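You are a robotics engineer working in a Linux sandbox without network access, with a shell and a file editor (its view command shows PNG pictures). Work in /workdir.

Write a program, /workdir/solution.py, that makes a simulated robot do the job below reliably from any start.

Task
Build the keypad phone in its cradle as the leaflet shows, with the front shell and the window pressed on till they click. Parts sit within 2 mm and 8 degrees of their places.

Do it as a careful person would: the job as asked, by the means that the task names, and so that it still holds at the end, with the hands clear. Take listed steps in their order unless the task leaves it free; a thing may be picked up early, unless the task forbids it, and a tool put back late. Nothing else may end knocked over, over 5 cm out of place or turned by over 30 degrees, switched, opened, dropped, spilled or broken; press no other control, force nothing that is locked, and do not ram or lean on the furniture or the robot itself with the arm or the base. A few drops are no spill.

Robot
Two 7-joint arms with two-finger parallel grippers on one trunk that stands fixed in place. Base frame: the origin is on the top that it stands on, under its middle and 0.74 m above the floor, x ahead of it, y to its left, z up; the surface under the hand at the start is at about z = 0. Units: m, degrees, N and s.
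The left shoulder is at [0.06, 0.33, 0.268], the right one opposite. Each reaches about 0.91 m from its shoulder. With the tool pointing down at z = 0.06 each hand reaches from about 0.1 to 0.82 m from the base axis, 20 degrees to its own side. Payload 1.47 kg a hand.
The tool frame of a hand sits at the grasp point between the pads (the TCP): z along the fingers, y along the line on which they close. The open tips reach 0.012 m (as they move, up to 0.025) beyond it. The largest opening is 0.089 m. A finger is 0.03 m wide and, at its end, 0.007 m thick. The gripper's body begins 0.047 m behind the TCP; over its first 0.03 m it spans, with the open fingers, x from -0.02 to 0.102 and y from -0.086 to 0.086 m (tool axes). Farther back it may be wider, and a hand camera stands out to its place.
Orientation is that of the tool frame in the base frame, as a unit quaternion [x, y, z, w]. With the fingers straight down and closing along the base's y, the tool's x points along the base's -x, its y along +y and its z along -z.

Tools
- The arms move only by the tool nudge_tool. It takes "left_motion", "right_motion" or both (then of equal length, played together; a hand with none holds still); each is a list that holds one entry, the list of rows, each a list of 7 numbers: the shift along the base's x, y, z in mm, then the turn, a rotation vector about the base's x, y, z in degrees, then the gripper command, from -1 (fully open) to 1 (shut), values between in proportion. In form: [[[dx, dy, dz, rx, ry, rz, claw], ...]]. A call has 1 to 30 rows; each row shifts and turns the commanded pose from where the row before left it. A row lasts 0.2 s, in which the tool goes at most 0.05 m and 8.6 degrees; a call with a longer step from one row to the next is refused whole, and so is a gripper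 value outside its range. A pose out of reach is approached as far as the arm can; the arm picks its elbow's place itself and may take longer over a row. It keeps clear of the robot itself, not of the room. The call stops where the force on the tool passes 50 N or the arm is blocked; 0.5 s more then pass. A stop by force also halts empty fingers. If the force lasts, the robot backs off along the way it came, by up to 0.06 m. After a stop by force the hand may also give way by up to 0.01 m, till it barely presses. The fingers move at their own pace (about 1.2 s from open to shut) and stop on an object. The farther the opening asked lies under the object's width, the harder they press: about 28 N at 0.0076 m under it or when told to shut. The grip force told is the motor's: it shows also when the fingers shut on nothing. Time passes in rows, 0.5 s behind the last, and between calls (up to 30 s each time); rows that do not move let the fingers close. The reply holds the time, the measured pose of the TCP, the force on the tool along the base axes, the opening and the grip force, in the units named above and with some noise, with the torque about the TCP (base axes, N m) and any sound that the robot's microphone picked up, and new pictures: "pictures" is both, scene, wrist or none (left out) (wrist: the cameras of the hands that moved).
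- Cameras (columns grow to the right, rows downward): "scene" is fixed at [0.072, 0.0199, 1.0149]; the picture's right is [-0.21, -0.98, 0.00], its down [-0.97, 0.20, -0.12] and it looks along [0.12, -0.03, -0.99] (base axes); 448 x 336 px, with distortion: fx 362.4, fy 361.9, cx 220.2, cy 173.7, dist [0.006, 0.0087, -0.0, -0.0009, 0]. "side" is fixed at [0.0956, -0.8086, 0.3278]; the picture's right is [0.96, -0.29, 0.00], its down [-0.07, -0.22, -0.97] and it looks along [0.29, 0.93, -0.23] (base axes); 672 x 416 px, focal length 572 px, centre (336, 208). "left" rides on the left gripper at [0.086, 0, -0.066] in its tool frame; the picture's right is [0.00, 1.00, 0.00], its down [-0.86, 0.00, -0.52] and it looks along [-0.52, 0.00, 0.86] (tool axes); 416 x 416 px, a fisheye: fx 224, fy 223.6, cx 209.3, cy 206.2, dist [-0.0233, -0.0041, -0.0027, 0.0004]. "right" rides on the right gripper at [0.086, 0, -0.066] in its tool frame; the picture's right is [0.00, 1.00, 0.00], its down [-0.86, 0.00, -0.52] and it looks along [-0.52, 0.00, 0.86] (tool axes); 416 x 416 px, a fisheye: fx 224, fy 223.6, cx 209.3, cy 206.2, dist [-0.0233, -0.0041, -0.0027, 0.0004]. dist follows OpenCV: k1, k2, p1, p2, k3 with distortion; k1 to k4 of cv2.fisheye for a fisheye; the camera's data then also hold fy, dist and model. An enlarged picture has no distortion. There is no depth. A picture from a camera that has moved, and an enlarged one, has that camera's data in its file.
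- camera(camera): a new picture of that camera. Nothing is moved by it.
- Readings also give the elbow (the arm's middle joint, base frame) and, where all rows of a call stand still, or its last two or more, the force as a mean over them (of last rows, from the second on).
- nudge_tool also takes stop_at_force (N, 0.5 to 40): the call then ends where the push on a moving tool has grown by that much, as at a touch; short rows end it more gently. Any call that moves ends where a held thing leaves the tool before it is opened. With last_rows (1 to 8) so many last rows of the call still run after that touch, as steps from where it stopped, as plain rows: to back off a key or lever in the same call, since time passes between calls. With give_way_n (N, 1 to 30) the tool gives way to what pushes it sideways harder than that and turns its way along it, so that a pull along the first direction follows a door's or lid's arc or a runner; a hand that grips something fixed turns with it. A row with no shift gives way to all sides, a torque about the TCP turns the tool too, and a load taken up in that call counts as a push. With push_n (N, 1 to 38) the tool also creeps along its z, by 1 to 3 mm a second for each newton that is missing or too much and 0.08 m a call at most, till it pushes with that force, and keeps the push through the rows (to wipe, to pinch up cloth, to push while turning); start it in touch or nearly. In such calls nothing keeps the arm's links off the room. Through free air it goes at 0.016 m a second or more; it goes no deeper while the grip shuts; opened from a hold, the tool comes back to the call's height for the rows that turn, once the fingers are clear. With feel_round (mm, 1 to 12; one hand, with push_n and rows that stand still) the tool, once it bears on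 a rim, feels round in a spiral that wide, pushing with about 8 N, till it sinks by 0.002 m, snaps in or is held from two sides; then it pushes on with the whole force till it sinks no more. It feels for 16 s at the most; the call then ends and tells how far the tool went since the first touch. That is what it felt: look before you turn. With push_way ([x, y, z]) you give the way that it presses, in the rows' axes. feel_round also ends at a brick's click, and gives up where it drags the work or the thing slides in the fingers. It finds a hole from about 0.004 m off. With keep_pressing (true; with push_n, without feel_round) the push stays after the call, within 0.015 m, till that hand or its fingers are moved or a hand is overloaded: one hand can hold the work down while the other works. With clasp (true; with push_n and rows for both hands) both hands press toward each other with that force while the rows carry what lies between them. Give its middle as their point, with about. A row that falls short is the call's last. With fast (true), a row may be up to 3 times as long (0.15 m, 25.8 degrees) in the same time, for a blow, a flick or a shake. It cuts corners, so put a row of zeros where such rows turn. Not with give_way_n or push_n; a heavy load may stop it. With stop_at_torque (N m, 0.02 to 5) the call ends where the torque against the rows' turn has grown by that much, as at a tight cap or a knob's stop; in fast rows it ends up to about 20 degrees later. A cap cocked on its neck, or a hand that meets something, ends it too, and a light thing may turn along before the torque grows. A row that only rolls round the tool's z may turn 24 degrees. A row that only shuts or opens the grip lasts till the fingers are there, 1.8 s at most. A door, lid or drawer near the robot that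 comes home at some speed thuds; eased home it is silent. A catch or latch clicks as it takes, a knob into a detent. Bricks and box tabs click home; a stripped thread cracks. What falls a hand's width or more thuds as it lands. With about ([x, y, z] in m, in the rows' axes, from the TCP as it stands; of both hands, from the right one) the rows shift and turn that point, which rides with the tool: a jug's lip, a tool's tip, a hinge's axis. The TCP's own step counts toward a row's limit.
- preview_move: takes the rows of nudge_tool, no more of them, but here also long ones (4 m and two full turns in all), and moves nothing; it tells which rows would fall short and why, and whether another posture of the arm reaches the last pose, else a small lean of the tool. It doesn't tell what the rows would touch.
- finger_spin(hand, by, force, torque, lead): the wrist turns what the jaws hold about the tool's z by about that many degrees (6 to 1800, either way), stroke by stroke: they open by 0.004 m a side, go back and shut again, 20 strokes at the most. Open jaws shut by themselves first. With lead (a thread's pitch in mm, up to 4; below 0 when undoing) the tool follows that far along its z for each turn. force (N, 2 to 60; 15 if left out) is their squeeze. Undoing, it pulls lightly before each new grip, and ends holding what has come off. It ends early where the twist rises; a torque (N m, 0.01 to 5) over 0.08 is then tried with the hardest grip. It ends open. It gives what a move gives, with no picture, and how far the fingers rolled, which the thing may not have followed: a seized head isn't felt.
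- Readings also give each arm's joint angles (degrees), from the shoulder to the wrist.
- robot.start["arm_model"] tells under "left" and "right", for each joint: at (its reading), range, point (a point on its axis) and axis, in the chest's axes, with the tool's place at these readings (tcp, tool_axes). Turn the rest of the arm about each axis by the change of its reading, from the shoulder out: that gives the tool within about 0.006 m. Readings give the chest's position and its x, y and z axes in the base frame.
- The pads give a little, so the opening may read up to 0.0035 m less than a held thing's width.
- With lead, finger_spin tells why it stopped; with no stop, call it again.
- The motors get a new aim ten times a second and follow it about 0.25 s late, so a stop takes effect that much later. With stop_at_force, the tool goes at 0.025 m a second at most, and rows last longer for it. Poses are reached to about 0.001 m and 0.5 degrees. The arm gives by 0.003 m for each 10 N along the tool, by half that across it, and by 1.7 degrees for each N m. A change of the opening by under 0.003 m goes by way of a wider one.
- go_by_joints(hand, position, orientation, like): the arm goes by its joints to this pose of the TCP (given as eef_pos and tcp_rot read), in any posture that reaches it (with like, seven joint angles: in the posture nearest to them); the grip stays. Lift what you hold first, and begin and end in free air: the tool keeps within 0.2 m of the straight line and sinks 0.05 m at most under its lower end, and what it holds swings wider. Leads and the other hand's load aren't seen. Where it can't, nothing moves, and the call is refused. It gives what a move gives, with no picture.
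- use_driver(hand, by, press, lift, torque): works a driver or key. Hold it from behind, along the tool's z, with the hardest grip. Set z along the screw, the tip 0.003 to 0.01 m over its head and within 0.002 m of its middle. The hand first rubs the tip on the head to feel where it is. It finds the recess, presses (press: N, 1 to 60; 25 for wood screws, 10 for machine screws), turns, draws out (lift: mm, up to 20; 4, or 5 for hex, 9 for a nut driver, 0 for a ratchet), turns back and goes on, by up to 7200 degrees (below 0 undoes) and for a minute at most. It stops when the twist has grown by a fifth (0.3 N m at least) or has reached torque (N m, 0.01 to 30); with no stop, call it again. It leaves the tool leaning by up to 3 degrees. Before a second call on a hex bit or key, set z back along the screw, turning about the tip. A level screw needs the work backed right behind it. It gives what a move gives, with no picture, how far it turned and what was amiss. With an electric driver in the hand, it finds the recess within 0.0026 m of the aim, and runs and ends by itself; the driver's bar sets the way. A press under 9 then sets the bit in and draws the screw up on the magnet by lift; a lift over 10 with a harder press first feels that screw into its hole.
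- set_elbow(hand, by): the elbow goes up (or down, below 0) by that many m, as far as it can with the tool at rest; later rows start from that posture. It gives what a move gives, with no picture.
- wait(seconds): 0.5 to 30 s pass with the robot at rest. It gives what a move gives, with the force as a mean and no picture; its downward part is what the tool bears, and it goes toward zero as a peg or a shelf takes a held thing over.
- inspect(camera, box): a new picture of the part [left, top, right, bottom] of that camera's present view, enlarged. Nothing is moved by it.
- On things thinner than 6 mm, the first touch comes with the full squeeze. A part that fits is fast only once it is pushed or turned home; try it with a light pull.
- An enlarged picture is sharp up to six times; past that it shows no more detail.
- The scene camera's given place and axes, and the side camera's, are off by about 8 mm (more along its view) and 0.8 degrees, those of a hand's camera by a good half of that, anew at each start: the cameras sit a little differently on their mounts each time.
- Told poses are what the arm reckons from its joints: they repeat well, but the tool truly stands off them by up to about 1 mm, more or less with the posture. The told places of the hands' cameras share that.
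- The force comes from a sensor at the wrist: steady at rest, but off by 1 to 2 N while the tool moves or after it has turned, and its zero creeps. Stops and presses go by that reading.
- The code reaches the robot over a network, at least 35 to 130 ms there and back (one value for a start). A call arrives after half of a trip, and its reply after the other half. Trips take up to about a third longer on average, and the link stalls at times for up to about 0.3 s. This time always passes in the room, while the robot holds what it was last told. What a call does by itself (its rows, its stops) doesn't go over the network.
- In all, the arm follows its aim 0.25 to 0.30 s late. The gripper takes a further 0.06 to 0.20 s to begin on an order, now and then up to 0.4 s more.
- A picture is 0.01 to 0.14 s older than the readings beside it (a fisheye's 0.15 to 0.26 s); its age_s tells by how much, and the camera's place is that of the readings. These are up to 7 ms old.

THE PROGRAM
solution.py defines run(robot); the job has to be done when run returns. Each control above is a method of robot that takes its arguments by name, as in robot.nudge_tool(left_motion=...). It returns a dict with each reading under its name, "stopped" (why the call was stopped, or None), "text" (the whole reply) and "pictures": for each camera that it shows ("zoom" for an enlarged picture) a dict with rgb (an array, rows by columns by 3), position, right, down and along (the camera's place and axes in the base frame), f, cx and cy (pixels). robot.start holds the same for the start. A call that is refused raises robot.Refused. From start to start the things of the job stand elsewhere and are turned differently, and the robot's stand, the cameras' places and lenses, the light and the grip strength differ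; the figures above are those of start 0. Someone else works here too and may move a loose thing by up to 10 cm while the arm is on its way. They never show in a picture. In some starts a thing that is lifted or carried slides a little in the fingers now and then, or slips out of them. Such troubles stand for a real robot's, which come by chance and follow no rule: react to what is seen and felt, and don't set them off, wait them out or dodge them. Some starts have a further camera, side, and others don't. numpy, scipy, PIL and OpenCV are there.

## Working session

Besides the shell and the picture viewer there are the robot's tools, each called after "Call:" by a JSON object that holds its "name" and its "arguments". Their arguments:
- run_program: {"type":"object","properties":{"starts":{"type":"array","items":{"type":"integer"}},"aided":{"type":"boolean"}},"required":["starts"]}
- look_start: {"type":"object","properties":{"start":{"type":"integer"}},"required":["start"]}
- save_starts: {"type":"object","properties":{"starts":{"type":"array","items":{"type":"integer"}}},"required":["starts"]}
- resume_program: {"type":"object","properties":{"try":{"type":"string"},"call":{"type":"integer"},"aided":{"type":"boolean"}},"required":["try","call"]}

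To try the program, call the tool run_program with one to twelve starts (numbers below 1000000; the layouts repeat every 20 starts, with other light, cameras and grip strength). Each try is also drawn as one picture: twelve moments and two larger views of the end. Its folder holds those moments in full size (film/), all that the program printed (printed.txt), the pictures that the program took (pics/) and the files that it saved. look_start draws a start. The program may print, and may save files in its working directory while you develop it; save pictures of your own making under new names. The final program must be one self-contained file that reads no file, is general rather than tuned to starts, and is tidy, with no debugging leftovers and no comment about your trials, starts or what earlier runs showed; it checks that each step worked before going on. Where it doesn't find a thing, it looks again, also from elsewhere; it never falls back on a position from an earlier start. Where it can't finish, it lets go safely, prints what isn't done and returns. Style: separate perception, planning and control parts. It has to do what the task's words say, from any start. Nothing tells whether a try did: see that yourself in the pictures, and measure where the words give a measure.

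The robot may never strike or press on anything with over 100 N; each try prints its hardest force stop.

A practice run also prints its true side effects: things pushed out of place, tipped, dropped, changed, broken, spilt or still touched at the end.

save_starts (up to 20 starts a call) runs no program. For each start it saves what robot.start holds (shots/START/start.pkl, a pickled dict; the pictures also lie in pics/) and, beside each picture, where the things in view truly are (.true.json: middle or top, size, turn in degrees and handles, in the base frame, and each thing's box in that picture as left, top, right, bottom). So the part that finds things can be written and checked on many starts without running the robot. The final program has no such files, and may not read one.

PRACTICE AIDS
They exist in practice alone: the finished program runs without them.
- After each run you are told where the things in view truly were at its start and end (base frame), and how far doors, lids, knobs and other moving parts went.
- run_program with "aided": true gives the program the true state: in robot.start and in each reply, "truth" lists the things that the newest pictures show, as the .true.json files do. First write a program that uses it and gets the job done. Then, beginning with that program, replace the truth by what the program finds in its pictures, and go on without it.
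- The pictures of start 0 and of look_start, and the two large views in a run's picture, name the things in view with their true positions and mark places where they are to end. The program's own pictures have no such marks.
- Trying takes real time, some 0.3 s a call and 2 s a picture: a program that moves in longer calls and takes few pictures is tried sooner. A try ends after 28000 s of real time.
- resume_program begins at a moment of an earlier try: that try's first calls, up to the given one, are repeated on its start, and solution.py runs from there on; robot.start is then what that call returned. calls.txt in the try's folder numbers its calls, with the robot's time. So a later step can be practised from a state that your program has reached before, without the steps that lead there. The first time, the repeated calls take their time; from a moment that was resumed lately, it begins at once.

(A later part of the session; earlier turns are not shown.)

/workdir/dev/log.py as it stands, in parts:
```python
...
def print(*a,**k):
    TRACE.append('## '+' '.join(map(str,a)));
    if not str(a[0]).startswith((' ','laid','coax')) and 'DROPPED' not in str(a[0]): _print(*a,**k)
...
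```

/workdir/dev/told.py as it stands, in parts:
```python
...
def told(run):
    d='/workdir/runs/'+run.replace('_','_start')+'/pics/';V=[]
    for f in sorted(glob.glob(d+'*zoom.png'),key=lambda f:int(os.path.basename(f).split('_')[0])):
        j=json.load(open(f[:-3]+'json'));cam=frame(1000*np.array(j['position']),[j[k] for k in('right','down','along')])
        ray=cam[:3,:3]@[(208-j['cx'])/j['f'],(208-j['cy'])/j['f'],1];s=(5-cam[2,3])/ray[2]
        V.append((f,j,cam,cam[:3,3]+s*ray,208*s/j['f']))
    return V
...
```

```bash
cd /workdir && cat src/80_builder*; cat dev/told.py; cat dev/pics.py
```

```text
# --------------------------------------------------------------------------------------
# Control: building the phone
# --------------------------------------------------------------------------------------

TRIES_PER_PART = 18
NEARLY_SEATED = (4.5, 25)           # mm and degrees from which a part can be slid into its seat


class Builder:
    """Takes the leaflet's steps, and checks each before the next."""

    def __init__(self, robot):
        self.bench = Bench(robot)
        self.failed_grips = []          # the tool's poses at which the present part was not got hold of
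        self.setbacks = 0               # how often that part was started over; each eases the checks a little

    def missing(self):
        return [model for model in SEATS if model not in self.bench.built]

    def has_clicked(self, model):
        return model in CLICKING and any(hand.clicks for hand in self.bench.hands)

    def plan(self, model, seat=None):
        """The hand and the grasp with which to take the part, if possible right to the seat given; or Nones."""
        bench, choices = self.bench, []
        T = bench.lying[model]

        def cost(grasp):
            goal = T @ grasp.tool
            return grasp.cost + 2.5 * sum(np.linalg.norm(goal[:3, 3] - failed[:3, 3]) < 8
                                          and abs(goal[:3, 1] @ failed[:3, 1]) > 0.98 for failed in self.failed_grips)

        others, hands = bench.things(bench.active, without=model), bench.by_ease(T[:3, 3])
        special = [] if model in SEATS else [*rolling_grasps(model, T, others)]
        if model.is_thin:
            special = [grasp for grasp in corner_grasps(model, T, others)
                       if has_room_for_hand(T @ grasp.tool, grasp.opening, others, bench.room)]
        for step, margin, good_enough in ((90, 1.2, COST_OF_REGRASP), (6, 1.2, 2 * COST_OF_REGRASP), (6, 0.4, np.inf)):
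            options = sorted([*special, *grasps(model, T, others, seat, step, margin)], key=cost)
            for rank, hand in enumerate(hands):
                for grasp in options:
                    places = [T] if grasp.seat_yaw is None else [T, bench.seat(hand, model) @ turn(Z, grasp.seat_yaw)]
                    if all(hand.can_reach(place @ grasp.tool, grasp.opening) for place in places):
                        choices.append((cost(grasp) + rank, hand, grasp))
                        break
            if any(choice[0] < good_enough for choice in choices):
                break
        return min(choices, key=score_of)[1:] if choices else (None, None)

    @staticmethod
    def touch(hand, model, goal):
        """Sets the fingertips on the part. Returns how far above the goal they met it."""
        hand.set_opening(touching_opening(model))
        hand.travel(hovering(goal))
        has_met = hand.settle(moved(goal, 4 * Z), 0.7) or hand.feel(moved(goal, -6.5 * Z))
        height = hand.tool[2, 3] - goal[2, 3]
        if not has_met or height < -4:
            raise Mishap(f"the fingers did not meet the {model.name}")
        return height

    def pressing_pose(self, hand, model, T, way=0 * X):
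        """The handiest pose for pressing on the part that lies at T, from which the hand can go the way given."""
        choices = [(aside + np.linalg.norm(difference(goal, hand.tool)[3:]) / 12, goal)
                   for aside, goal in pressing_poses(model, T, self.bench.things(hand, without=model))
                   if all(hand.can_reach(end, touching_opening(model)) for end in (goal, moved(goal, way)))]
        if not choices:
            raise Refusal(f"the fingers cannot get at the {model.name}")
        return min(choices, key=score_of)[1]

    def pick(self, hand, model, grasp):
        """Takes the part up, and returns its pose in the tool's frame.

        Touch tells a part's height better than sight does, so one bound for its seat is felt first.
        """
        bench, T = self.bench, self.bench.lying[model]
        bench.use(hand)
        self.failed_grips.append(T @ grasp.tool)
        if grasp.seat_yaw is not None:
            T = moved(T, Z * self.touch(hand, model, touching(model, T, T @ grasp.tool)))
            hand.rise()
        hand.set_opening(grasp.opening)
        hand.travel(hovering(T @ grasp.tool))
        T = bench.lying[model] = bench.confirm(hand, model, T)
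        goal = T @ grasp.tool
        if not hand.settle(goal @ pose((grasp.bite + 2.5) / goal[2, 2] * Z), 0.6):
            if grasp.seat_yaw is None:
                hand.feel(moved(goal, -1.5 * Z))
            else:
                hand.settle(goal, 0.7, 0.35)
        if hand.tool[2, 3] - goal[2, 3] > 1:
            raise Mishap(f"something is in the fingers' way beside the {model.name}")
        hand.grip(model, grasp.width)
        held = inverse(hand.tool) @ T
        self.failed_grips.pop()
        hand.rise()
        return moved(held, -Y * apply(held, model.top)[1])

    def lay_down(self, hand, model, grasp, held, goal):
        """Lowers the held part at the tool's pose given until it rests, and lets go."""
        hand.travel(hovering(goal))
        if not hand.feel(moved(goal, 8 * Z), step=4):
            hand.feel(moved(goal, -4 * Z))
        T = hand.tool @ held
        self.bench.lying[model] = flat(*T[:3, 3], yaw_of(T))
        hand.set_opening(grasp.opening + 2)
        hand.rise()

    def raised_places(self, hand, model):
        """Poses at which a thin part lies with its edges free: on a vacant stand, or in its seat."""
        bench = self.bench
        for stand in (stand for stand in STANDS.values() if stand in bench.lying):
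            top = bench.lying[stand] @ pose(stand.top)
            if not bench.is_taken(model, top):
                yaws = itertools.product((0, 12, -12), range(0, 360, model.symmetry // 2))
                yield from (top @ turn(Z, askew + yaw) for askew, yaw in yaws)
        yield from (bench.seat(hand, model) @ turn(Z, yaw) for yaw in range(0, 360, model.symmetry))

    def free_spot(self, hand, model, grasp, held):
        """A pose of the tool at which the held part can be laid down, to be taken anew."""
        bench, now = self.bench, hand.tool @ turn(Y, grasp.roll)
        lowest = np.r_[apply(now @ held, model.corners), apply(now, finger_sweep(0, grasp.opening))][:, 2].min()
        foot, others = np.r_[apply(now @ held, model.top)[:2], lowest], bench.things(hand, without=model)
        raised = [T @ inverse(held) for T in self.raised_places(hand, model)] if model.is_thin else []
        on_table = (flat(*place, yaw) @ moved(now, -foot)
                    for place in free_places(model, bench.things(hand), bench.room, hand.phone[:3, 3])
                    for yaw in (0, 45, -45, 90, -90, 135, -135, 180))
        for goal in itertools.chain(raised, on_table):
            if not (grasp.roll or grasp.is_low) or has_room_for_hand(goal, grasp.opening, others, bench.room):
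                if hand.can_reach(hovering(goal) if grasp.roll else goal, grasp.opening):
                    return goal
        return bench.lying[model] @ inverse(held)

    def insert(self, hand, model, grasp, held):
        """Sets the held part into its seat and lets go. Returns False, still holding it, if it will not go in."""
        bench, seat_turn = self.bench, turn(Z, grasp.seat_yaw)
        hand.travel(hovering(bench.seat(hand, model) @ seat_turn @ inverse(held)))
        seen = in_fingers(hand.view(apply(hand.tool @ held, model.top), model.radius + 7), model, hand.tool, held)
        slide = difference(seen, hand.tool @ held)
        if np.linalg.norm(slide[:3]) > 1.6 + 0.2 * self.setbacks or np.linalg.norm(slide[3:5]) > 3:
            return False
        held = inverse(hand.tool) @ seen
        bench.sight_seat(hand, model, hand.tool @ held)
        goal = bench.seat(hand, model) @ seat_turn @ inverse(held)
        if not (self.poise(hand, goal, grasp.drop) if grasp.drop else self.feel_in(hand, goal)):
            return False
        bench.lying[model] = goal @ held
        hand.set_opening(grasp.width + ROOM_TO_RELEASE)
        hand.rise()
        return True

    def poise(self, hand, goal, drop):
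        """Holds a part just over its pocket, touching nothing. Tells whether that worked."""
        hand.settle(moved(goal, (drop + 3) * Z), 0.8)
        return any(not hand.settle(moved(goal, (drop + higher) * Z), 0.3, 0.4) or self.has_clicked(hand.load)
                   for higher in (0, 0.5, 1))

    def feel_in(self, hand, goal):
        """Lowers a part onto its seat, trying a little to each side if it catches. Tells whether that worked."""
        for way in (0 * X, X, -X, Y, -Y):
            aim = goal @ pose(0.8 * way)
            if not hand.settle(moved(aim, 7 * Z), 0.3):
                hand.feel(moved(aim, -2 * Z))
            if self.has_clicked(hand.load) or hand.tool[2, 3] - goal[2, 3] < (2 if hand.load in CLICKING else 1.3):
                return True
        return False

    def bring(self, model):
        """Takes the part to its seat, or to where it can be taken better. Tells whether it is in its seat."""
        bench = self.bench
        is_bound_for_seat = model in SEATS and not bench.is_at_seat(bench.active, model, NEARLY_SEATED)
        hand, grasp = self.plan(model, bench.seat(bench.active, model) if is_bound_for_seat else None)
        if grasp is None or len(self.failed_grips) > 3:
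            self.failed_grips.clear()
            if bench.verify_neighbours(model):
                self.make_room(model)
            return False
        try:
            held = self.pick(hand, model, grasp)
            if grasp.seat_yaw is None:
                self.lay_down(hand, model, grasp, held, self.free_spot(hand, model, grasp, held))
            elif self.insert(hand, model, grasp, held):
                return True
            else:
                self.lay_down(hand, model, grasp, held, bench.lying[model] @ inverse(held))
        except Slip:
            bench.lying[model] = flat(*apply(hand.tool, 24 * Z)[:2], 8)
            raise
        return False

    def coax(self, hand, model):
        """Slides a part from the edge of its seat into it, under the fingertips, and rubs a large one round."""
        T, seat = self.bench.lying[model], self.bench.seat(hand, model, like=self.bench.lying[model])
        self.touch(hand, model, self.pressing_pose(hand, model, T))
        way = np.r_[seat[:2, 3] - T[:2, 3], 0]
        steps = [np.r_[way + 2 * unit(way), Z * wrap(yaw_of(seat) - yaw_of(T))] / 6] * 6
        if not model.is_small:
            steps += [np.r_[apply(turn(Z, yaw), 1.2 * unit(way)), 0, 0, 0] for yaw in range(105, 465, 30)]
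        hand.push(4, steps)
        hand.withdraw()
        self.bench.lying[model] = seat

    def drag_clear(self, model):
        """Draws a part that the fingers cannot get round into the open, under the fingertips."""
        bench, T = self.bench, self.bench.lying[model]
        way = way_into_the_open(model, T, bench.things(bench.active, without=model), bench.room)
        for hand in bench.by_ease(T[:3, 3]):
            with contextlib.suppress(Refusal):
                goal = self.pressing_pose(hand, model, T, way)
                self.touch(bench.use(hand), model, goal)
                hand.push(4, [np.r_[way / 24, 0, 0, 0]] * 24)
                hand.rise()
                bench.lying[model] = moved(T, 0.8 * way)
                return
        raise Mishap(f"no hand can get at the {model.name}")

    def press_home(self, hand, model):
        """Presses on the part in its seat with the fingertips, till it clicks if it is one that does."""
        bench, leeway = self.bench, 2.5 if model in CLICKING else 1.5
        T = bench.lying[model] = bench.confirm(hand, model, bench.lying[model])
        if not bench.is_at_seat(hand, model, (leeway + 1, 10)):
            raise Mishap(f"the {model.name} lies beside its seat")
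        expected = self.pressing_pose(hand, model, bench.seat(hand, model, like=T))
        height = self.touch(hand, model, expected)
        for force in (10, 20, 32) if model in CLICKING else (8,):
            if not self.has_clicked(model) if model in CLICKING else height > 0.6:
                hand.push(force)
                height = self.touch(hand, model, expected)
        hand.withdraw()
        bench.sight_seat(hand, model, T)
        bench.lying[model] = bench.confirm(hand, model, bench.seat(hand, model, like=T))
        if not -2.5 < height < leeway / 2 + 0.02 * self.setbacks or not bench.is_at_seat(hand, model, (leeway, 6)):
            raise Mishap(f"the {model.name} does not sit in its seat")
        if model in CLICKING and not self.has_clicked(model):
            raise Mishap(f"the {model.name} has not clicked")
        bench.built[model] = inverse(hand.phone) @ bench.lying.pop(model)

    def shift_on_stand(self, model, corner):
        """Sets a part toward one corner of its stand, to bare what may lie under its overhang."""
        bench, stand = self.bench, STANDS[model]
        hand, grasp = self.plan(model) if bench.locate(model) else (None, None)
        if grasp:
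            held = self.pick(hand, model, grasp)
            place = bench.lying[stand] @ pose((corner[0] * (stand.size[0] / 2 - 9), corner[1] * 5, stand.size[2]))
            self.lay_down(hand, model, grasp, held, place @ inverse(held))

    def make_room(self, model):
        """Frees a part that the fingers cannot get round."""
        for cover in self.bench.on_stands() if model.is_small else ():
            place = apply(inverse(self.bench.lying[cover]), self.bench.lying[model][:3, 3])
            if cover.solids[0].distance(place) < 1 and place[2] < 0:
                return self.shift_on_stand(cover, -np.sign(place))
        return self.drag_clear(model)

    def find(self, model):
        """Locates the part, if need be under the overhang of another. Returns what it lies there as."""
        bench = self.bench
        if body := bench.locate(model):
            return body
        for cover, corner in itertools.product(bench.on_stands() if model.is_small else (), ((1, 1), (-1, -1))):
            self.persist(self.shift_on_stand, cover, corner)
            if body := bench.locate(model, around=bench.lying[STANDS[cover]][:3, 3]):
                return body
        bench.disturbed.add(model)
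        if body := bench.locate(model):
            return body
        raise Mishap(f"the {model.name} is nowhere to be seen")

    def install(self, model):
        """Gets the part into its seat, starting over as often as something goes wrong.

        It leaves off if an earlier part turns out to have been knocked from its own seat.
        """
        bench, coaxed = self.bench, 0
        self.failed_grips.clear()
        bench.room.shunned.clear()
        for hand in bench.hands:
            hand.clicks = 0
        for self.setbacks in range(TRIES_PER_PART):
            body = self.find(model)
            if (self.setbacks or model in COVERS) and not bench.review():
                return None
            try:
                if self.has_clicked(model):
                    return self.press_home(bench.active, model)
                if body is model and coaxed < 2 and bench.is_at_seat(bench.active, model, NEARLY_SEATED):
                    coaxed += 1
                    self.coax(bench.active, model)
                else:
                    coaxed = 0
                    if not self.bring(body):
                        continue
                return self.press_home(bench.active, model)
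            except Mishap as mishap:
                print(f"Trying again: {mishap}.")
                self.let_go()
        raise Mishap(f"the {model.name} would not go in")

    def let_go(self):
        """Sets down whatever is still held, right where the hand is, and lifts the hand."""
        hand = self.bench.active
        if hand is not None:
            with contextlib.suppress(Slip):
                if hand.load:
                    hand.feel(moved(hand.aim, Z * (15 - hand.aim[2, 3])), step=3)
            hand.set_opening(min(hand.opening + ROOM_TO_RELEASE, FULL_OPENING))
            hand.rise()

    def persist(self, step, *arguments):
        """Takes a step, and again if it goes wrong."""
        for _ in range(3):
            try:
                return step(*arguments)
            except Mishap as mishap:
                print(f"Trying again: {mishap}.")
                self.let_go()
        return step(*arguments)

    def build(self):
        bench = self.bench
        for step in (bench.clear_hands, bench.find_cradle, bench.find_leaflet):
            self.persist(step)
        for hand in bench.by_ease(bench.cradle[:3, 3]):
            self.persist(bench.calibrate, hand)
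        self.persist(bench.survey)
        for _ in range(2 * len(SEATS)):
            if missing := self.missing():
                self.install(missing[0])


def run(robot):
    builder = Builder(robot)
    try:
        builder.build()
    except Trouble as trouble:
        print(f"Giving up: {trouble}.")
    finally:
        with contextlib.suppress(Trouble):
            builder.let_go()
            builder.bench.use(None)
    missing = ", ".join(model.name for model in builder.missing())
    print(f"Not done: {missing}." if missing else "The phone is built.")
exec(open('/workdir/dev/lib.py').read())
import json,os
def told(run):
    d='/workdir/runs/'+run.replace('_','_start')+'/pics/';V=[]
    for f in sorted(glob.glob(d+'*zoom.png'),key=lambda f:int(os.path.basename(f).split('_')[0])):
        j=json.load(open(f[:-3]+'json'));cam=frame(1000*np.array(j['position']),[j[k] for k in('right','down','along')])
        ray=cam[:3,:3]@[(208-j['cx'])/j['f'],(208-j['cy'])/j['f'],1];s=(5-cam[2,3])/ray[2]
        V.append((f,j,cam,cam[:3,3]+s*ray,208*s/j['f']))
    return V
def view_of(v,radius=None):
    f,j,cam,c,r=v;return View({**j,'rgb':cv2.imread(f)[...,::-1].copy()},cam,c,radius or r)
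import sys,glob,cv2,numpy as np,os
d='/workdir/runs/'+sys.argv[1].replace('_','_start')+'/pics/'
F=sorted(glob.glob(d+'*zoom.png'),key=lambda f:int(os.path.basename(f).split('_')[0]))
ids=[k for a in sys.argv[2:] for k in (range(int(a.split('-')[0]),int(a.split('-')[-1])+1))];S=330 if len(ids)<9 else 220;n=1320//S
ims=[cv2.putText(cv2.resize(cv2.imread(F[k]),(S,S),interpolation=cv2.INTER_AREA),'%d/%s'%(k,os.path.basename(F[k]).split('_')[0]),(2,14),0,.5,(0,255,255)) for k in ids]
ims+=[0*ims[0]]*(-len(ims)%n);cv2.imwrite('/workdir/v/a.png',np.vstack([np.hstack(ims[k:k+n]) for k in range(0,len(ims),n)]));print(len(F))
```

View /workdir/v/a1.png

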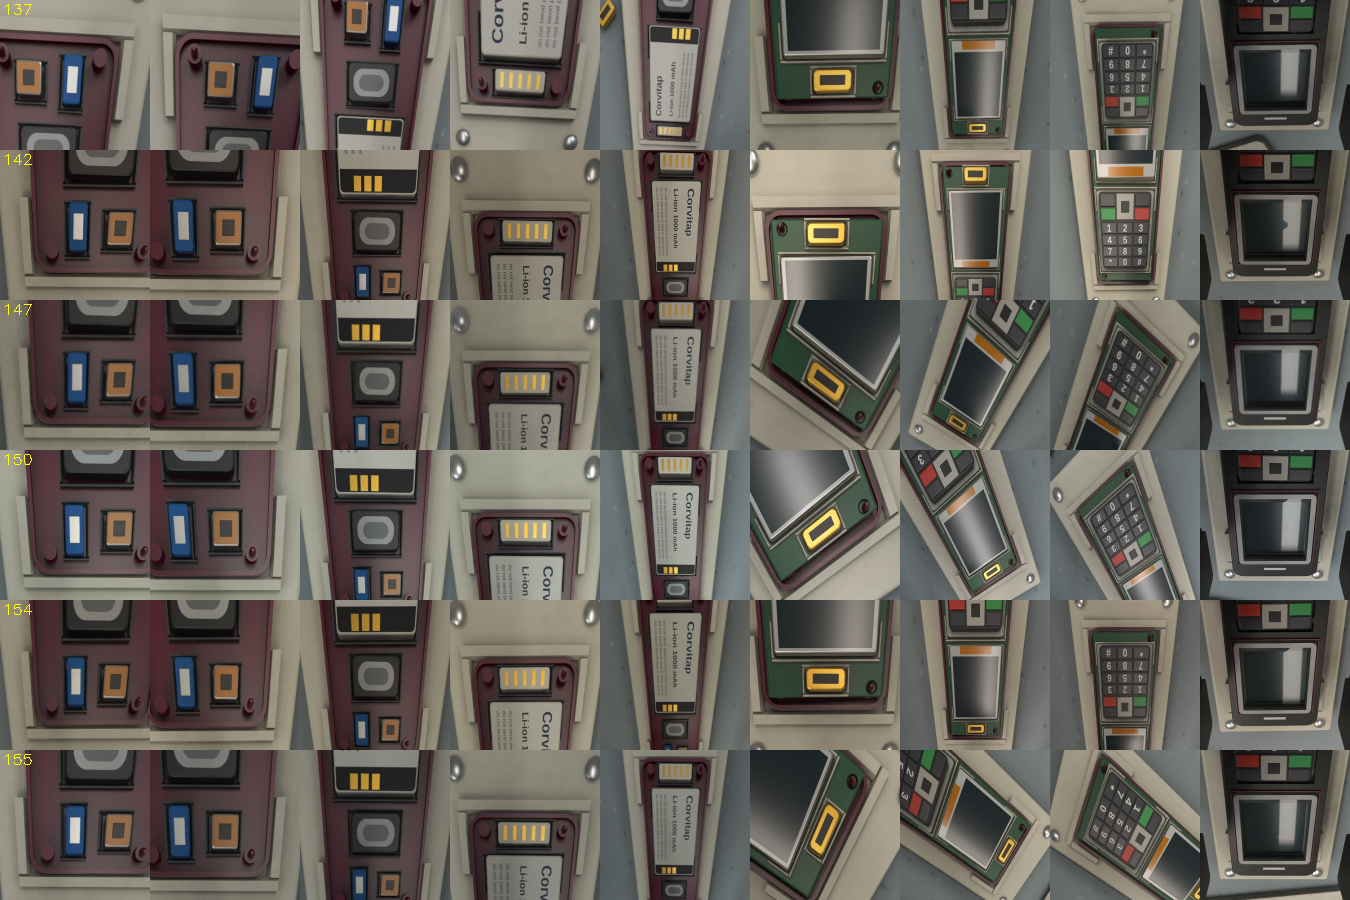

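View /workdir/v/a2.png

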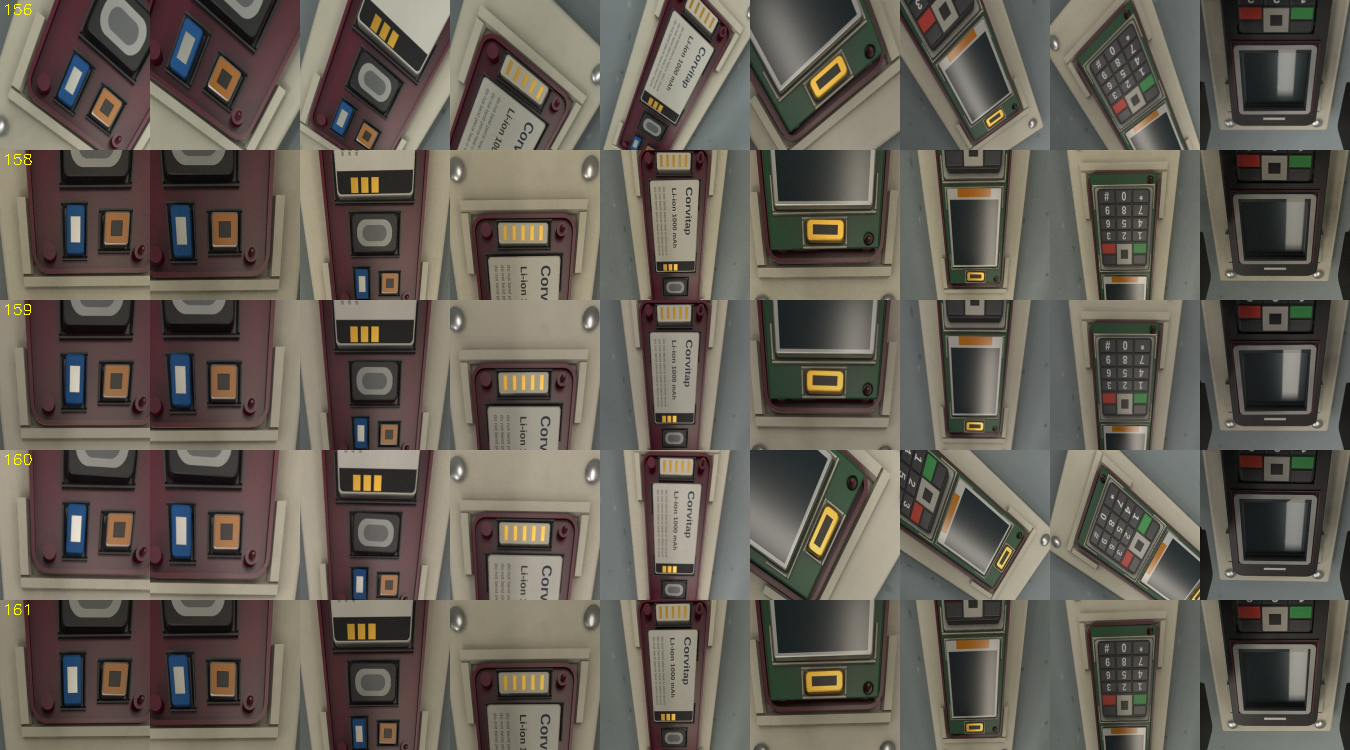

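```bash
cd /workdir && cat src/70_bench*; head -c 600 runs/032_start157/calls.txt
```

```text
# --------------------------------------------------------------------------------------
# Control: looking round the bench, and keeping track of where everything is
# --------------------------------------------------------------------------------------

BENCH_EDGE = -45                # the least x at which anything can lie
BESIDE_THE_TRUNK = [np.array([100, y, 5]) for y in (200, -200)]


class Bench:
    """The two hands, and what their cameras have found."""

    def __init__(self, robot):
        chest = frame(1000 * np.array(robot.start["chest position"]), robot.start["chest axes"])
        arms = {side: Arm(robot.start["arm_model"][side], chest) for side in ("left", "right")}
        self.room = Room(list(arms.values()))
        self.hands = [Hand(robot, side, arm, self.room) for side, arm in arms.items()]
        self.active = None
        self.cradle = None                           # the back shell's rough pose
        self.lying = {}                              # what lies about, in the base frame
        self.disturbed = set()                       # what may no longer lie as it was laid out
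        self.built = {BACK_SHELL: np.eye(4)}         # what sits in the phone, in the phone's frame

    def use(self, hand):
        """Makes way for the hand: only one is over the table at a time."""
        if self.active not in (None, hand):
            self.active.travel(self.room.parking(self.active.arm))
        self.active = hand
        return hand

    def things(self, hand, without=None):
        known = {**self.lying, **{model: hand.phone @ T for model, T in self.built.items()}}
        return {model: T for model, T in known.items() if model is not without}

    def on_stands(self):
        return [model for model, stand in STANDS.items() if model in self.lying and stand in self.lying]

    def seat(self, hand, model, like=None):
        """The part's pose once it is built in; of those that look alike, the one turned most `like` a pose."""
        base, place = SEATS[model]
        seat = hand.phone @ self.built[base] @ pose(place)
        turns = 0 if like is None else round((yaw_of(like) - yaw_of(seat)) / model.symmetry)
        return seat @ turn(Z, turns * model.symmetry)

    def is_at_seat(self, hand, model, within):
        """Whether the part was last seen within so many mm sideways, and degrees, of its seat."""
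        T = self.lying[model]
        off = inverse(self.seat(hand, model, like=T)) @ T
        return np.linalg.norm(off[:2, 3]) < within[0] and abs(yaw_of(off)) < within[1]

    def by_ease(self, point):
        """The hands, the one better placed for work at the point first."""
        def hardship(hand):
            poses = [flat(*point[:2], LOWEST_TRAVEL, yaw) @ FINGERS_DOWN for yaw in range(0, 360, 45)]
            return (sum(hand.posture(T, LOOK_OPENING) is None for T in poses) - 2.5 * (hand is self.active)
                    + abs(np.linalg.norm(point[:2] - hand.arm.shoulder[:2]) - 420) / 100)
        return sorted(self.hands, key=hardship)

    def look(self, target, radius, hands=None, **how):
        """Takes the first of the hands that can to where it sees the target, and returns the view."""
        for hand in np.repeat(hands or self.by_ease(target), 3):
            goal = self.room.viewpoint(hand.arm, hand.tool, target, LOOK_OPENING, **how)
            with contextlib.suppress(Refusal):
                if goal is not None:
                    self.use(hand).travel(goal)
                    hand.withdraw()
                    return hand.view(target, radius)
        raise Mishap(f"no hand can get a look at {target.round()}")

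    def clear_hands(self):
        for hand in self.hands:
            goal = self.room.parking(hand.arm)
            if not hand.swing(goal, hand.arm.joints_for(goal)):
                hand.creep(goal, hand.arm.joints_for(goal))

    def find_cradle(self):
        for x, y in itertools.product((290, 200), (0, 300, -300, 150, -150, 450)):
            view = self.look(np.array([x, y, CRADLE_SIZE[2]]), 240, distance=330, slant=5)
            score, rough = search(view, BACK_SHELL, view.target, 220)[0]
            if score > 0.7:
                view = self.look(rough[:3, 3], 90, distance=180, slant=25)
                fits = [fit_shell(view, rough @ turn(Z, yaw)) for yaw in (0, 180)]
                T, support = best_fit([view], BACK_SHELL, fits, FREE, 0.5)
                if support > 0.5:
                    self.cradle = flat(*T[:2, 3], CRADLE_SIZE[2], yaw_of(T))
                    self.room.set_borders(self.cradle)
                    return
        raise Mishap("the cradle with the back shell is nowhere to be seen")

    def find_leaflet(self):
        for aside in (0, 200, -200):
            view = self.look(self.cradle[:3, 3] + (200, aside, 0), 340, distance=420, slant=10)
            score, T = leaflet_in(view, self.cradle)
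            if score > 22:
                self.room.leaflet = T
                return
        raise Mishap("the leaflet is nowhere to be seen")

    def calibrate(self, hand):
        """Finds how the hand's camera sits, and where the back shell is as this arm reckons."""
        self.use(hand).set_opening(FULL_OPENING)
        goals = [self.cradle @ flat(0, 0, 58, yaw) @ FINGERS_DOWN @ pose(-ahead * X)
                 for yaw, ahead in ((0, 10), (90, 0), (90, 90), (180, 10), (270, 0), (270, 90))]
        views, tools = [], []
        for goal in sorted((T for T in goals if hand.posture(T) is not None), key=lambda T: hand.posture(T)[6]):
            hand.travel(goal)
            views.append(hand.view(self.cradle[:3, 3], 68))
            tools.append(hand.tool)
        found = len(views) > 2 and calibrate(views, tools, hand.mount, self.cradle)
        if not found:
            self.cradle = self.cradle @ turn(Z, 180)
            raise Mishap("the views of the back shell do not agree")

        mount, phone = found
        hand.set_opening(4)
        middle = flat(*phone[:2, 3], CRADLE_SIZE[2], yaw_of(phone))
        floor = [middle @ flat(-15, 0, FLOOR + tip_reach(4), yaw) @ FINGERS_DOWN for yaw in (0, 180)]
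        floor = max(floor, key=lambda T: -np.inf if hand.posture(T) is None else hand.posture(T)[6])
        hand.travel(hovering(floor))
        if hand.feel(moved(floor, 4 * Z), step=4) or not hand.feel(moved(floor, -4 * Z)):
            raise Mishap("the fingers did not meet the back shell where it was seen")
        height = hand.tool[2, 3] - tip_reach(4) - FLOOR
        hand.mount, hand.phone = moved(mount, Z * (phone[2, 3] - height)), flat(*phone[:2, 3], height, yaw_of(phone))
        hand.rise()

    def stations(self):
        """Middles of areas that together cover the bench, the nearest to the hand first."""
        sides = (1, 0, -1) if self.active.side == "left" else (-1, 0, 1)
        return [np.array([300, self.cradle[1, 3] + side * 250, 5]) for side in sides]

    def scan(self, middle, slant=10):
        """One view of a wide area from high above, and enlargements of its pieces."""
        wide = self.look(middle, 240, distance=340, slant=slant)
        return [wide, *(self.active.view(middle + (x, y, 0), 100) for x in (-155, 0, 155) for y in (-130, 0, 130))]

    def candidates(self, model, views):
        """Poses at which the views may show the part, with their scores, the likeliest first."""
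        views = [view for view in views if (view.radius > 150) == (model.radius > 35)]
        found = [sighting for view in views for sighting in sightings(view, model)]
        found += [speck for view in views if model.is_small for speck in specks(view)]
        found = [(score + self.credit(model, T), T) for score, T in found if self.has_place(model, T[:3, 3])]
        return sorted((sighting for sighting in found if sighting[0] > 0.38), key=score_of, reverse=True)

    def has_place(self, model, point):
        """Whether the part could lie at this point, on the bench and outside all that stands on it."""
        return (point[0] > BENCH_EDGE and abs(point[1] - self.cradle[1, 3]) < 520 - model.radius
                and self.room.distance(point[None])[0] > 0)

    def credit(self, model, T):
        """What a sighting's place adds to its score."""
        if model not in self.disturbed:
            return -0.3 * self.is_taken(model, T)
        is_near = model in self.lying and np.linalg.norm(T[:2, 3] - self.lying[model][:2, 3]) < 110
        return 0.08 * is_near - 0.17 * self.is_taken(model, T, within=9)

    def is_taken(self, model, T, within=1):
        """Whether another thing of the same kind is known to lie at this place."""
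        kind = PARTS_BOARDS if model in PARTS_BOARDS else [BACK_SHELL, *SEATS]
        return any(other.solids[0].distance(apply(inverse(place), T[:3, 3])) < within
                   for other, place in self.things(self.active, without=model).items() if other in kind)

    def survey(self):
        """Notes roughly where the parts and the boards under them lie, going by the surest sightings first."""
        views = [view for middle in self.stations() for view in self.scan(middle)]
        plain = [two_toned(view) for view in views]
        for model in PARTS_BOARDS:
            for _, T in self.candidates(model, plain)[:1]:
                self.lying[model] = fit(plain, model, flat(*T[:2, 3], 0, yaw_of(T)), reach=8)
        found = [(score, model, T) for model in SEATS for score, T in self.candidates(model, views)]
        for score, model, T in sorted(found, key=score_of, reverse=True):
            if model not in self.lying and not self.is_taken(model, T) and (score > 0.6 or model.is_small):
                self.lying[model] = T
                if model in STANDS:
                    self.lying[STANDS[model]] = flat(*T[:2, 3], 0, yaw_of(T))

    def look_closely(self, model, target, **how):
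        return self.look(target, model.radius + 12, distance=65 + 1.3 * max(model.radius - 25, 0), **how)

    def measure(self, model, near):
        """Looks closely, from two sides if there is room, for the part near a pose.

        Returns the part, or the box that it looks like if it has toppled, with its pose; else None.
        """
        first = self.look_closely(model, apply(near, model.top), slant=-12)
        ways = [(glimpses, recognise)] + [(glimpses_toppled, recognise_toppled)] * (model in self.disturbed)
        for glance, recognition in ways:
            if glimpsed := glance(first, model, near[:3, 3]):
                views, (_, body, rough) = [first], glimpsed[0]
                with contextlib.suppress(Mishap):
                    middle = apply(rough, body.top)
                    views.append(self.look_closely(model, middle, hands=[self.active], earlier=[first], slant=33))
                body, T = recognition(views, glimpsed) or (None, None)
                if body is model or body and stands_out(body, T, self.things(self.active, without=model)):
                    T = self.at_rest(views, model, body, T)
                    return body, T if body is model or body.symmetry == 180 else self.toward_print(model, body, T)
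        return None

    def at_rest(self, views, model, body, T):
        """The pose T, made level and set on what lies under it if it is nearly level."""
        if tilt_of(T) > max(2.5, 55 / body.radius):
            return T
        T = fit(views, body, levelled(body, T), LEVEL, 0.5)
        if model in STANDS and model not in self.disturbed and abs(T[2, 3] - STANDS[model].size[2]) < 3:
            self.lying[STANDS[model]] = flat(*T[:2, 3], 0, yaw_of(T))
        return at_height(views[0], body, T, resting_height(body, T, self.things(self.active, without=model)))

    def toward_print(self, model, box, T):
        """The pose of a part on its side, turned so that its x points to where the part's top is."""
        view = self.look_closely(model, apply(T, box.top / 2), slant=45, along=T[:3, 0])
        T = T @ turn(Z, 180 * (apply(inverse(T), view.camera[:3, 3])[0] < 0))
        return T @ turn(Z, 180 * (not shows_print(view, model, T @ toppled(model)[box])))

    def guesses(self, model, around):
        """Where the part was last known, and what new looks turn up: there and `around` a place, or else all over."""
        middles = [around] if around is not None else BESIDE_THE_TRUNK + self.stations()
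        if model in self.lying:
            yield self.lying[model]
            middles = [self.lying[model][:3, 3], *middles]
        for slant, aside, more in ((10, 0, 1), (25, 45, 3)):
            tried = []
            for middle in middles:
                enough = len(tried) + 3 + more * (model in self.disturbed)
                with contextlib.suppress(Mishap):
                    for _, T in self.candidates(model, self.scan(np.r_[middle[:2], 5] + aside * X, slant)):
                        if len(tried) < enough and all(np.linalg.norm(T[:2, 3] - place) > 10 for place in tried):
                            tried.append(T[:2, 3])
                            yield T
            if around is not None:
                return
            if model in self.disturbed:
                for x, y in itertools.product(range(-72, 73, 24), (0, -25, 25)):
                    yield self.cradle @ pose((x, y, RIM))

    def locate(self, model, around=None):
        """Finds and measures the part, wherever it has got to. Returns what it lies there as, or None."""
        for box in toppled(model):
            if box in self.lying:
                self.lying[model] = self.lying.pop(box)
        for guess in self.guesses(model, around):
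            with contextlib.suppress(Mishap):
                if found := self.measure(model, guess):
                    self.lying.pop(model, None)
                    body, self.lying[body] = found
                    self.disturbed.add(model)
                    return body
        self.lying.pop(model, None)
        return None

    def verify_neighbours(self, model):
        """Measures the small parts that were only glimpsed beside this one. Tells whether they lie as thought."""
        beside = {other: T for other, T in self.lying.items() if other in SEATS and other not in self.disturbed
                  and other.is_small and np.linalg.norm(T[:2, 3] - self.lying[model][:2, 3]) < model.radius + 30}
        for other in beside:
            if found := self.measure(other, self.lying.pop(other)):
                self.lying[other] = found[1]
        return all(other in self.lying and np.linalg.norm(T[:2, 3] - self.lying[other][:2, 3]) < 2.5
                   for other, T in beside.items())

    def review(self):
        """Looks at the parts that show in the phone, and notes any that are gone. Tells whether all are there."""
        base = [model for model in (BACK_SHELL, *COVERS) if model in self.built][-1]
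        shown = [model for model in SEATS if SEATS[model][0] is base and model in self.built]
        for model in shown:
            top = apply(self.seat(self.active, model), model.top)
            if all(other.solids[0].distance(apply(inverse(T), top)) > model.radius for other, T in self.lying.items()):
                with contextlib.suppress(Mishap):
                    if is_absent(self.look_closely(model, top, slant=-12), model, self.seat(self.active, model)):
                        self.lying[model] = self.active.phone @ self.built.pop(model)
        return all(model in self.built for model in shown)

    def sight_seat(self, hand, model, T):
        """Corrects the hand's reckoning of the phone by a view of the part's seat, with the part at T."""
        base, place = SEATS[model]
        target = apply(hand.phone @ self.built[base], np.multiply(place, (0.7, 0, 1)))
        view = hand.view(target, max(model.radius + 8, 40))
        view.hide(apply(T, 1.03 * model.corners))
        for other in list(self.built)[list(self.built).index(base) + 1:]:
            view.hide(apply(hand.phone @ self.built[other], other.corners))
        seen, support = best_fit([view], base, [hand.phone @ self.built[base]], (1, 1, 0, 0, 0, 0.1), 1.2)
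        if support > 0.35:
            hand.phone = seen @ inverse(self.built[base])

    def confirm(self, hand, model, T):
        """The part's pose as the hand sees it from where it is, given that it lies close to T."""
        top = apply(T, model.top)
        view = hand.view(top, model.radius + 8)
        found = apply(search(view, model, top - model.top, 7)[0][1], model.top)
        shifts = [found - top, *(T[:3, :3] @ way * 1.5 for way in (0 * X, X, -X, Y, -Y))]
        seen, support = best_fit([view], model, [moved(T, shift) for shift in shifts], reach=1.2)
        if support < 0.4 or best_fit([view], model, [seen @ turn(Z, 180)], reach=1.2)[1] > support + 0.15:
            raise Mishap(f"the {model.name} is not where it was expected")
        return seen
1 2.5 s go_by_joints
2 7.6 s go_by_joints
3 10.3 s go_by_joints
4 11.9 s nudge_tool
5 12.9 s wait
6 13.0 s inspect
7 14.8 s go_by_joints
8 15.9 s wait
9 15.9 s inspect
10 19.5 s go_by_joints
11 20.5 s wait
12 20.6 s inspect
13 22.7 s go_by_joints
14 23.8 s go_by_joints
15 24.8 s wait
16 24.9 s inspect
17 27.9 s go_by_joints
18 29.8 s go_by_joints
19 30.9 s wait
20 30.9 s inspect
21 33.4 s go_by_joints
22 34.4 s wait
23 34.5 s inspect
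24 36.4 s go_by_joints
25 39.2 s go_by_joints
26 40.2 s wait
27 40.3 s inspect
28 42.2 s go_by_joints
29 43.3 s wait
30 43.3 s inspect
31 46.4 s go_by_joints
32 4
```

```bash
cd /workdir && cat > dev/tl.py <<'E'
exec(open('/workdir/dev/told.py').read())
V=told(sys.argv[1]);a,b=int(sys.argv[2]),int(sys.argv[3])
print(len(V))
print('; '.join('%d/%s %d,%d r%d'%(k,os.path.basename(v[0]).split('_')[0],*v[3][:2],v[4]) for k,v in enumerate(V) if a<=k<b))
E
python3 dev/tl.py 032_157 20 2000 | head -c 14000
```

```text
423
20/107 298,-7 r247; 21/108 144,-78 r126; 22/109 145,55 r103; 23/110 143,185 r99; 24/111 299,-73 r128; 25/112 297,55 r104; 26/113 296,187 r98; 27/114 452,-75 r124; 28/115 450,58 r102; 29/116 449,187 r98; 30/120 296,220 r244; 31/121 144,161 r140; 32/122 144,296 r104; 33/123 143,429 r100; 34/124 299,181 r137; 35/125 297,299 r104; 36/126 295,431 r97; 37/127 453,165 r137; 38/128 452,300 r103; 39/129 449,434 r100; 40/135 302,649 r248; 41/136 148,450 r98; 42/137 146,583 r104; 43/138 146,716 r126; 44/139 301,451 r98; 45/140 302,582 r105; 46/141 301,714 r128; 47/142 454,449 r100; 48/143 456,583 r104; 49/144 457,716 r125; 50/148 227,378 r27; 51/151 225,367 r26; 52/161 227,370 r21; 53/175 281,282 r28; 54/178 281,209 r247; 55/179 126,140 r125; 56/180 127,273 r103; 57/181 128,406 r100; 58/182 281,143 r128; 59/183 280,273 r104; 60/184 282,405 r99; 61/185 436,139 r125; 62/186 435,272 r104; 63/187 435,405 r98; 64/192 224,323 r27; 65/195 228,328 r25; 66/199 228,328 r26; 67/203 426,476 r28; 68/207 428,465 r26; 69/212 469,152 r28; 70/215 351,84 r27; 71/219 193,251 r225; 72/220 -43,74 r98; 73/221 -40,204 r98; 74/222 -40,336 r102; 75/223 113,74 r100; 76/224 115,206 r97; 77/225 119,337 r107; 78/226 275,76 r108; 79/227 277,208 r125; 80/228 252,327 r141; 81/232 117,150 r27; 82/236 185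,180 r27; 83/239 140,160 r27; 84/242 168,172 r27; 85/246 67,-197 r250; 86/247 -60,-329 r112; 87/248 -60,-200 r117; 88/249 -62,-71 r113; 89/250 94,-329 r104; 90/251 93,-199 r105; 91/252 91,-70 r105; 92/253 249,-327 r99; 93/254 247,-198 r99; 94/255 246,-68 r99; 95/258 284,-158 r27; 96/261 309,-149 r27; 97/264 251,-150 r27; 98/268 312,-165 r27; 99/273 302,649 r248; 100/274 148,452 r99; 101/275 146,583 r104; 102/276 146,717 r126; 103/277 301,451 r99; 104/278 301,583 r104; 105/279 301,714 r129; 106/280 455,451 r99; 107/281 455,583 r103; 108/282 456,716 r125; 109/286 412,607 r27; 110/289 420,488 r27; 111/292 427,465 r26; 112/295 94,384 r36; 113/299 305,362 r27; 114/302 230,284 r248; 115/303 141,192 r136; 116/304 128,313 r126; 117/305 129,445 r114; 118/306 284,186 r113; 119/307 286,315 r105; 120/308 289,445 r98; 121/309 441,186 r101; 122/310 442,317 r98; 123/311 445,445 r99; 124/314 262,220 r27; 125/319 251,208 r27; 126/322 547,130 r27; 127/326 500,546 r27; 128/330 340,135 r248; 129/331 151,-53 r99; 130/332 153,79 r99; 131/333 152,211 r108; 132/334 305,-51 r98; 133/335 307,78 r104; 134/336 308,211 r121; 135/337 461,-51 r101; 136/338 462,82 r116; 137/339 466,213 r139; 138/342 254,-125 r27; 139/345 295,-146 r27; 140/348 353,-141 r27; 141/353 487,136 r27; 142/356 295,398 r30; 143/359 267,398 r30; 144/362 261,384 r24; 145/365 320,397 r29; 146/368 325,382 r27; 147/372 295,373 r29; 148/375 270,374 r30; 149/378 320,373 r29; 150/381 295,350 r30; 151/386 262,347 r29; 152/389 311,347 r29; 153/392 287,323 r29; 154/395 262,323 r29; 155/398 312,323 r29; 156/401 286,299 r29; 157/405 262,299 r29; 158/408 312,299 r29; 159/411 287,275 r29; 160/414 261,275 r29; 161/417 312,275 r29; 162/420 287,251 r29; 163/424 261,251 r29; 164/427 312,251 r29; 165/430 234,233 r225; 166/431 177,156 r140; 167/432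 151,273 r125; 168/433 153,404 r108; 169/434 311,147 r106; 170/435 311,277 r96; 171/436 311,406 r99; 172/437 469,150 r102; 173/438 467,282 r97; 174/439 468,410 r98; 175/443 222,325 r27; 176/446 228,328 r25; 177/449 228,329 r26; 178/453 220,202 r27; 179/456 259,219 r27; 180/459 461,149 r27; 181/462 115,157 r27; 182/465 254,428 r27; 183/471 105,266 r247; 184/472 -14,80 r101; 185/473 -16,211 r114; 186/474 -20,343 r138; 187/475 140,83 r97; 188/476 137,212 r104; 189/477 135,343 r121; 190/478 294,81 r98; 191/479 290,212 r99; 192/480 289,344 r108; 193/484 -5,62 r27; 194/487 150,166 r27; 195/490 209,192 r27; 196/493 173,175 r27; 197/496 196,186 r27; 198/501 146,-123 r246; 199/502 -8,-320 r100; 200/503 -8,-187 r103; 201/504 -8,-54 r125; 202/505 145,-319 r98; 203/506 145,-188 r103; 204/507 145,-57 r128; 205/508 299,-321 r99; 206/509 300,-188 r104; 207/510 301,-55 r126; 208/513 374,-179 r28; 209/517 377,-196 r26; 210/520 381,-198 r26; 211/524 313,-146 r28; 212/527 282,-154 r27; 213/531 257,-147 r28; 214/534 317,-162 r28; 215/537 382,-148 r27; 216/541 386,636 r247; 217/542 196,447 r98; 218/543 198,579 r99; 219/544 198,712 r108; 220/545 350,449 r98; 221/546 352,579 r104; 222/547 354,711 r121; 223/548 506,449 r101; 224/549 508,581 r115; 225/550 510,711 r138; 226/553 428,473 r28; 227/556 425,464 r25; 228/559 421,487 r27; 229/563 430,471 r24; 230/566 421,605 r27; 231/569 266,602 r28; 232/572 308,365 r27; 233/575 320,386 r27; 234/578 321,394 r24; 235/581 348,397 r246; 236/582 192,201 r98; 237/583 192,334 r104; 238/584 192,466 r125; 239/585 345,200 r99; 240/586 346,332 r104; 241/587 347,464 r130; 242/588 499,200 r100; 243/589 501,333 r104; 244/590 502,466 r126; 245/593 283,226 r28; 246/597 548,113 r28; 247/601 199,142 r28; 248/605 573,133 r27; 249/609 345,304 r27; 250/612 331,261 r27; 251/615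 384,138 r247; 252/616 198,-50 r98; 253/617 198,79 r99; 254/618 196,211 r108; 255/619 352,-47 r98; 256/620 352,82 r103; 257/621 352,214 r121; 258/622 507,-45 r101; 259/623 506,87 r115; 260/624 505,215 r136; 261/627 292,217 r26; 262/631 394,-125 r27; 263/634 236,-124 r26; 264/637 346,-139 r27; 265/640 351,82 r27; 266/643 552,128 r27; 267/647 295,398 r30; 268/650 267,399 r30; 269/653 263,385 r23; 270/657 320,397 r30; 271/660 324,383 r27; 272/663 295,373 r29; 273/666 270,374 r30; 274/669 320,373 r29; 275/672 295,350 r30; 276/676 262,346 r29; 277/679 312,346 r29; 278/682 287,322 r29; 279/686 262,322 r29; 280/689 312,322 r29; 281/692 287,299 r29; 282/695 262,299 r29; 283/698 312,299 r29; 284/701 287,275 r29; 285/704 261,275 r29; 286/707 312,274 r29; 287/710 287,250 r29; 288/713 261,251 r29; 289/716 312,250 r29; 290/721 385,525 r91; 291/724 385,527 r70; 292/728 385,527 r66; 293/742 387,594 r248; 294/743 232,398 r99; 295/744 233,530 r104; 296/745 231,663 r125; 297/746 385,397 r98; 298/747 386,529 r104; 299/748 386,660 r128; 300/749 540,396 r100; 301/750 541,529 r103; 302/751 541,663 r124; 303/755 225,330 r27; 304/758 228,329 r26; 305/762 228,328 r25; 306/766 429,475 r27; 307/769 430,465 r26; 308/772 380,559 r27; 309/775 420,605 r28; 310/778 392,487 r91; 311/781 392,489 r69; 312/785 391,490 r66; 313/800 387,594 r247; 314/801 232,397 r99; 315/802 232,529 r104; 316/803 231,663 r126; 317/804 385,397 r98; 318/805 385,529 r104; 319/806 386,660 r128; 320/807 541,396 r100; 321/808 540,528 r103; 322/809 542,662 r124; 323/813 224,331 r27; 324/816 227,329 r25; 325/819 227,329 r25; 326/823 429,475 r27; 327/826 430,465 r26; 328/829 414,593 r28; 329/832 426,492 r28; 330/837 149,119 r55; 331/840 153,122 r40; 332/844 157,122 r37; 333/859 124,192 r244; 334/860 -2,2 r99; 335/861 -4,134 r110; 336/862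 -8,264 r133; 337/863 154,4 r97; 338/864 152,135 r102; 339/865 149,267 r122; 340/866 308,5 r99; 341/867 305,136 r100; 342/868 301,267 r112; 343/871 224,325 r27; 344/874 229,326 r25; 345/877 229,326 r25; 346/882 228,323 r24; 347/899 207,465 r26; 348/902 214,460 r22; 349/905 214,460 r22; 350/908 213,459 r23; 351/914 212,450 r24; 352/925 217,458 r27; 353/928 209,458 r22; 354/931 209,458 r22; 355/934 214,453 r24; 356/938 214,456 r23; 357/953 212,496 r27; 358/956 212,498 r24; 359/959 212,498 r24; 360/962 215,496 r24; 361/966 213,498 r23; 362/982 211,462 r26; 363/985 214,461 r21; 364/988 213,461 r21; 365/993 209,460 r24; 366/1007 210,497 r26; 367/1010 210,498 r24; 368/1013 210,497 r24; 369/1016 216,497 r24; 370/1020 214,498 r23; 371/1035 211,463 r26; 372/1038 213,461 r21; 373/1041 213,460 r21; 374/1044 214,456 r24; 375/1048 213,458 r23; 376/1062 211,502 r26; 377/1065 212,501 r24; 378/1068 213,501 r25; 379/1071 209,503 r24; 380/1075 212,497 r23; 381/1089 209,461 r27; 382/1092 216,457 r22; 383/1095 216,454 r22; 384/1098 212,464 r24; 385/1102 213,457 r23; 386/1116 212,496 r27; 387/1119 211,497 r24; 388/1122 210,496 r24; 389/1125 214,495 r24; 390/1130 213,497 r23; 391/1144 211,462 r27; 392/1147 214,462 r21; 393/1150 214,460 r21; 394/1153 214,455 r24; 395/1157 214,458 r23; 396/1171 212,502 r27; 397/1174 212,501 r25; 398/1177 212,501 r25; 399/1181 208,503 r24; 400/1185 213,499 r23; 401/1199 212,462 r26; 402/1202 213,462 r21; 403/1205 212,460 r21; 404/1208 214,456 r24; 405/1212 212,459 r23; 406/1226 211,496 r27; 407/1229 212,497 r24; 408/1233 212,497 r24; 409/1237 210,497 r25; 410/1253 214,454 r26; 411/1256 211,457 r21; 412/1259 212,457 r21; 413/1263 210,460 r24; 414/1277 210,497 r26; 415/1280 210,497 r24; 416/1283 210,496 r24; 417/1288 212,496 r25; 418/1305 214,453 r27; 419/1308 211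,458 r21; 420/1311 212,457 r21; 421/1314 214,455 r24; 422/1318 211,460 r24
```

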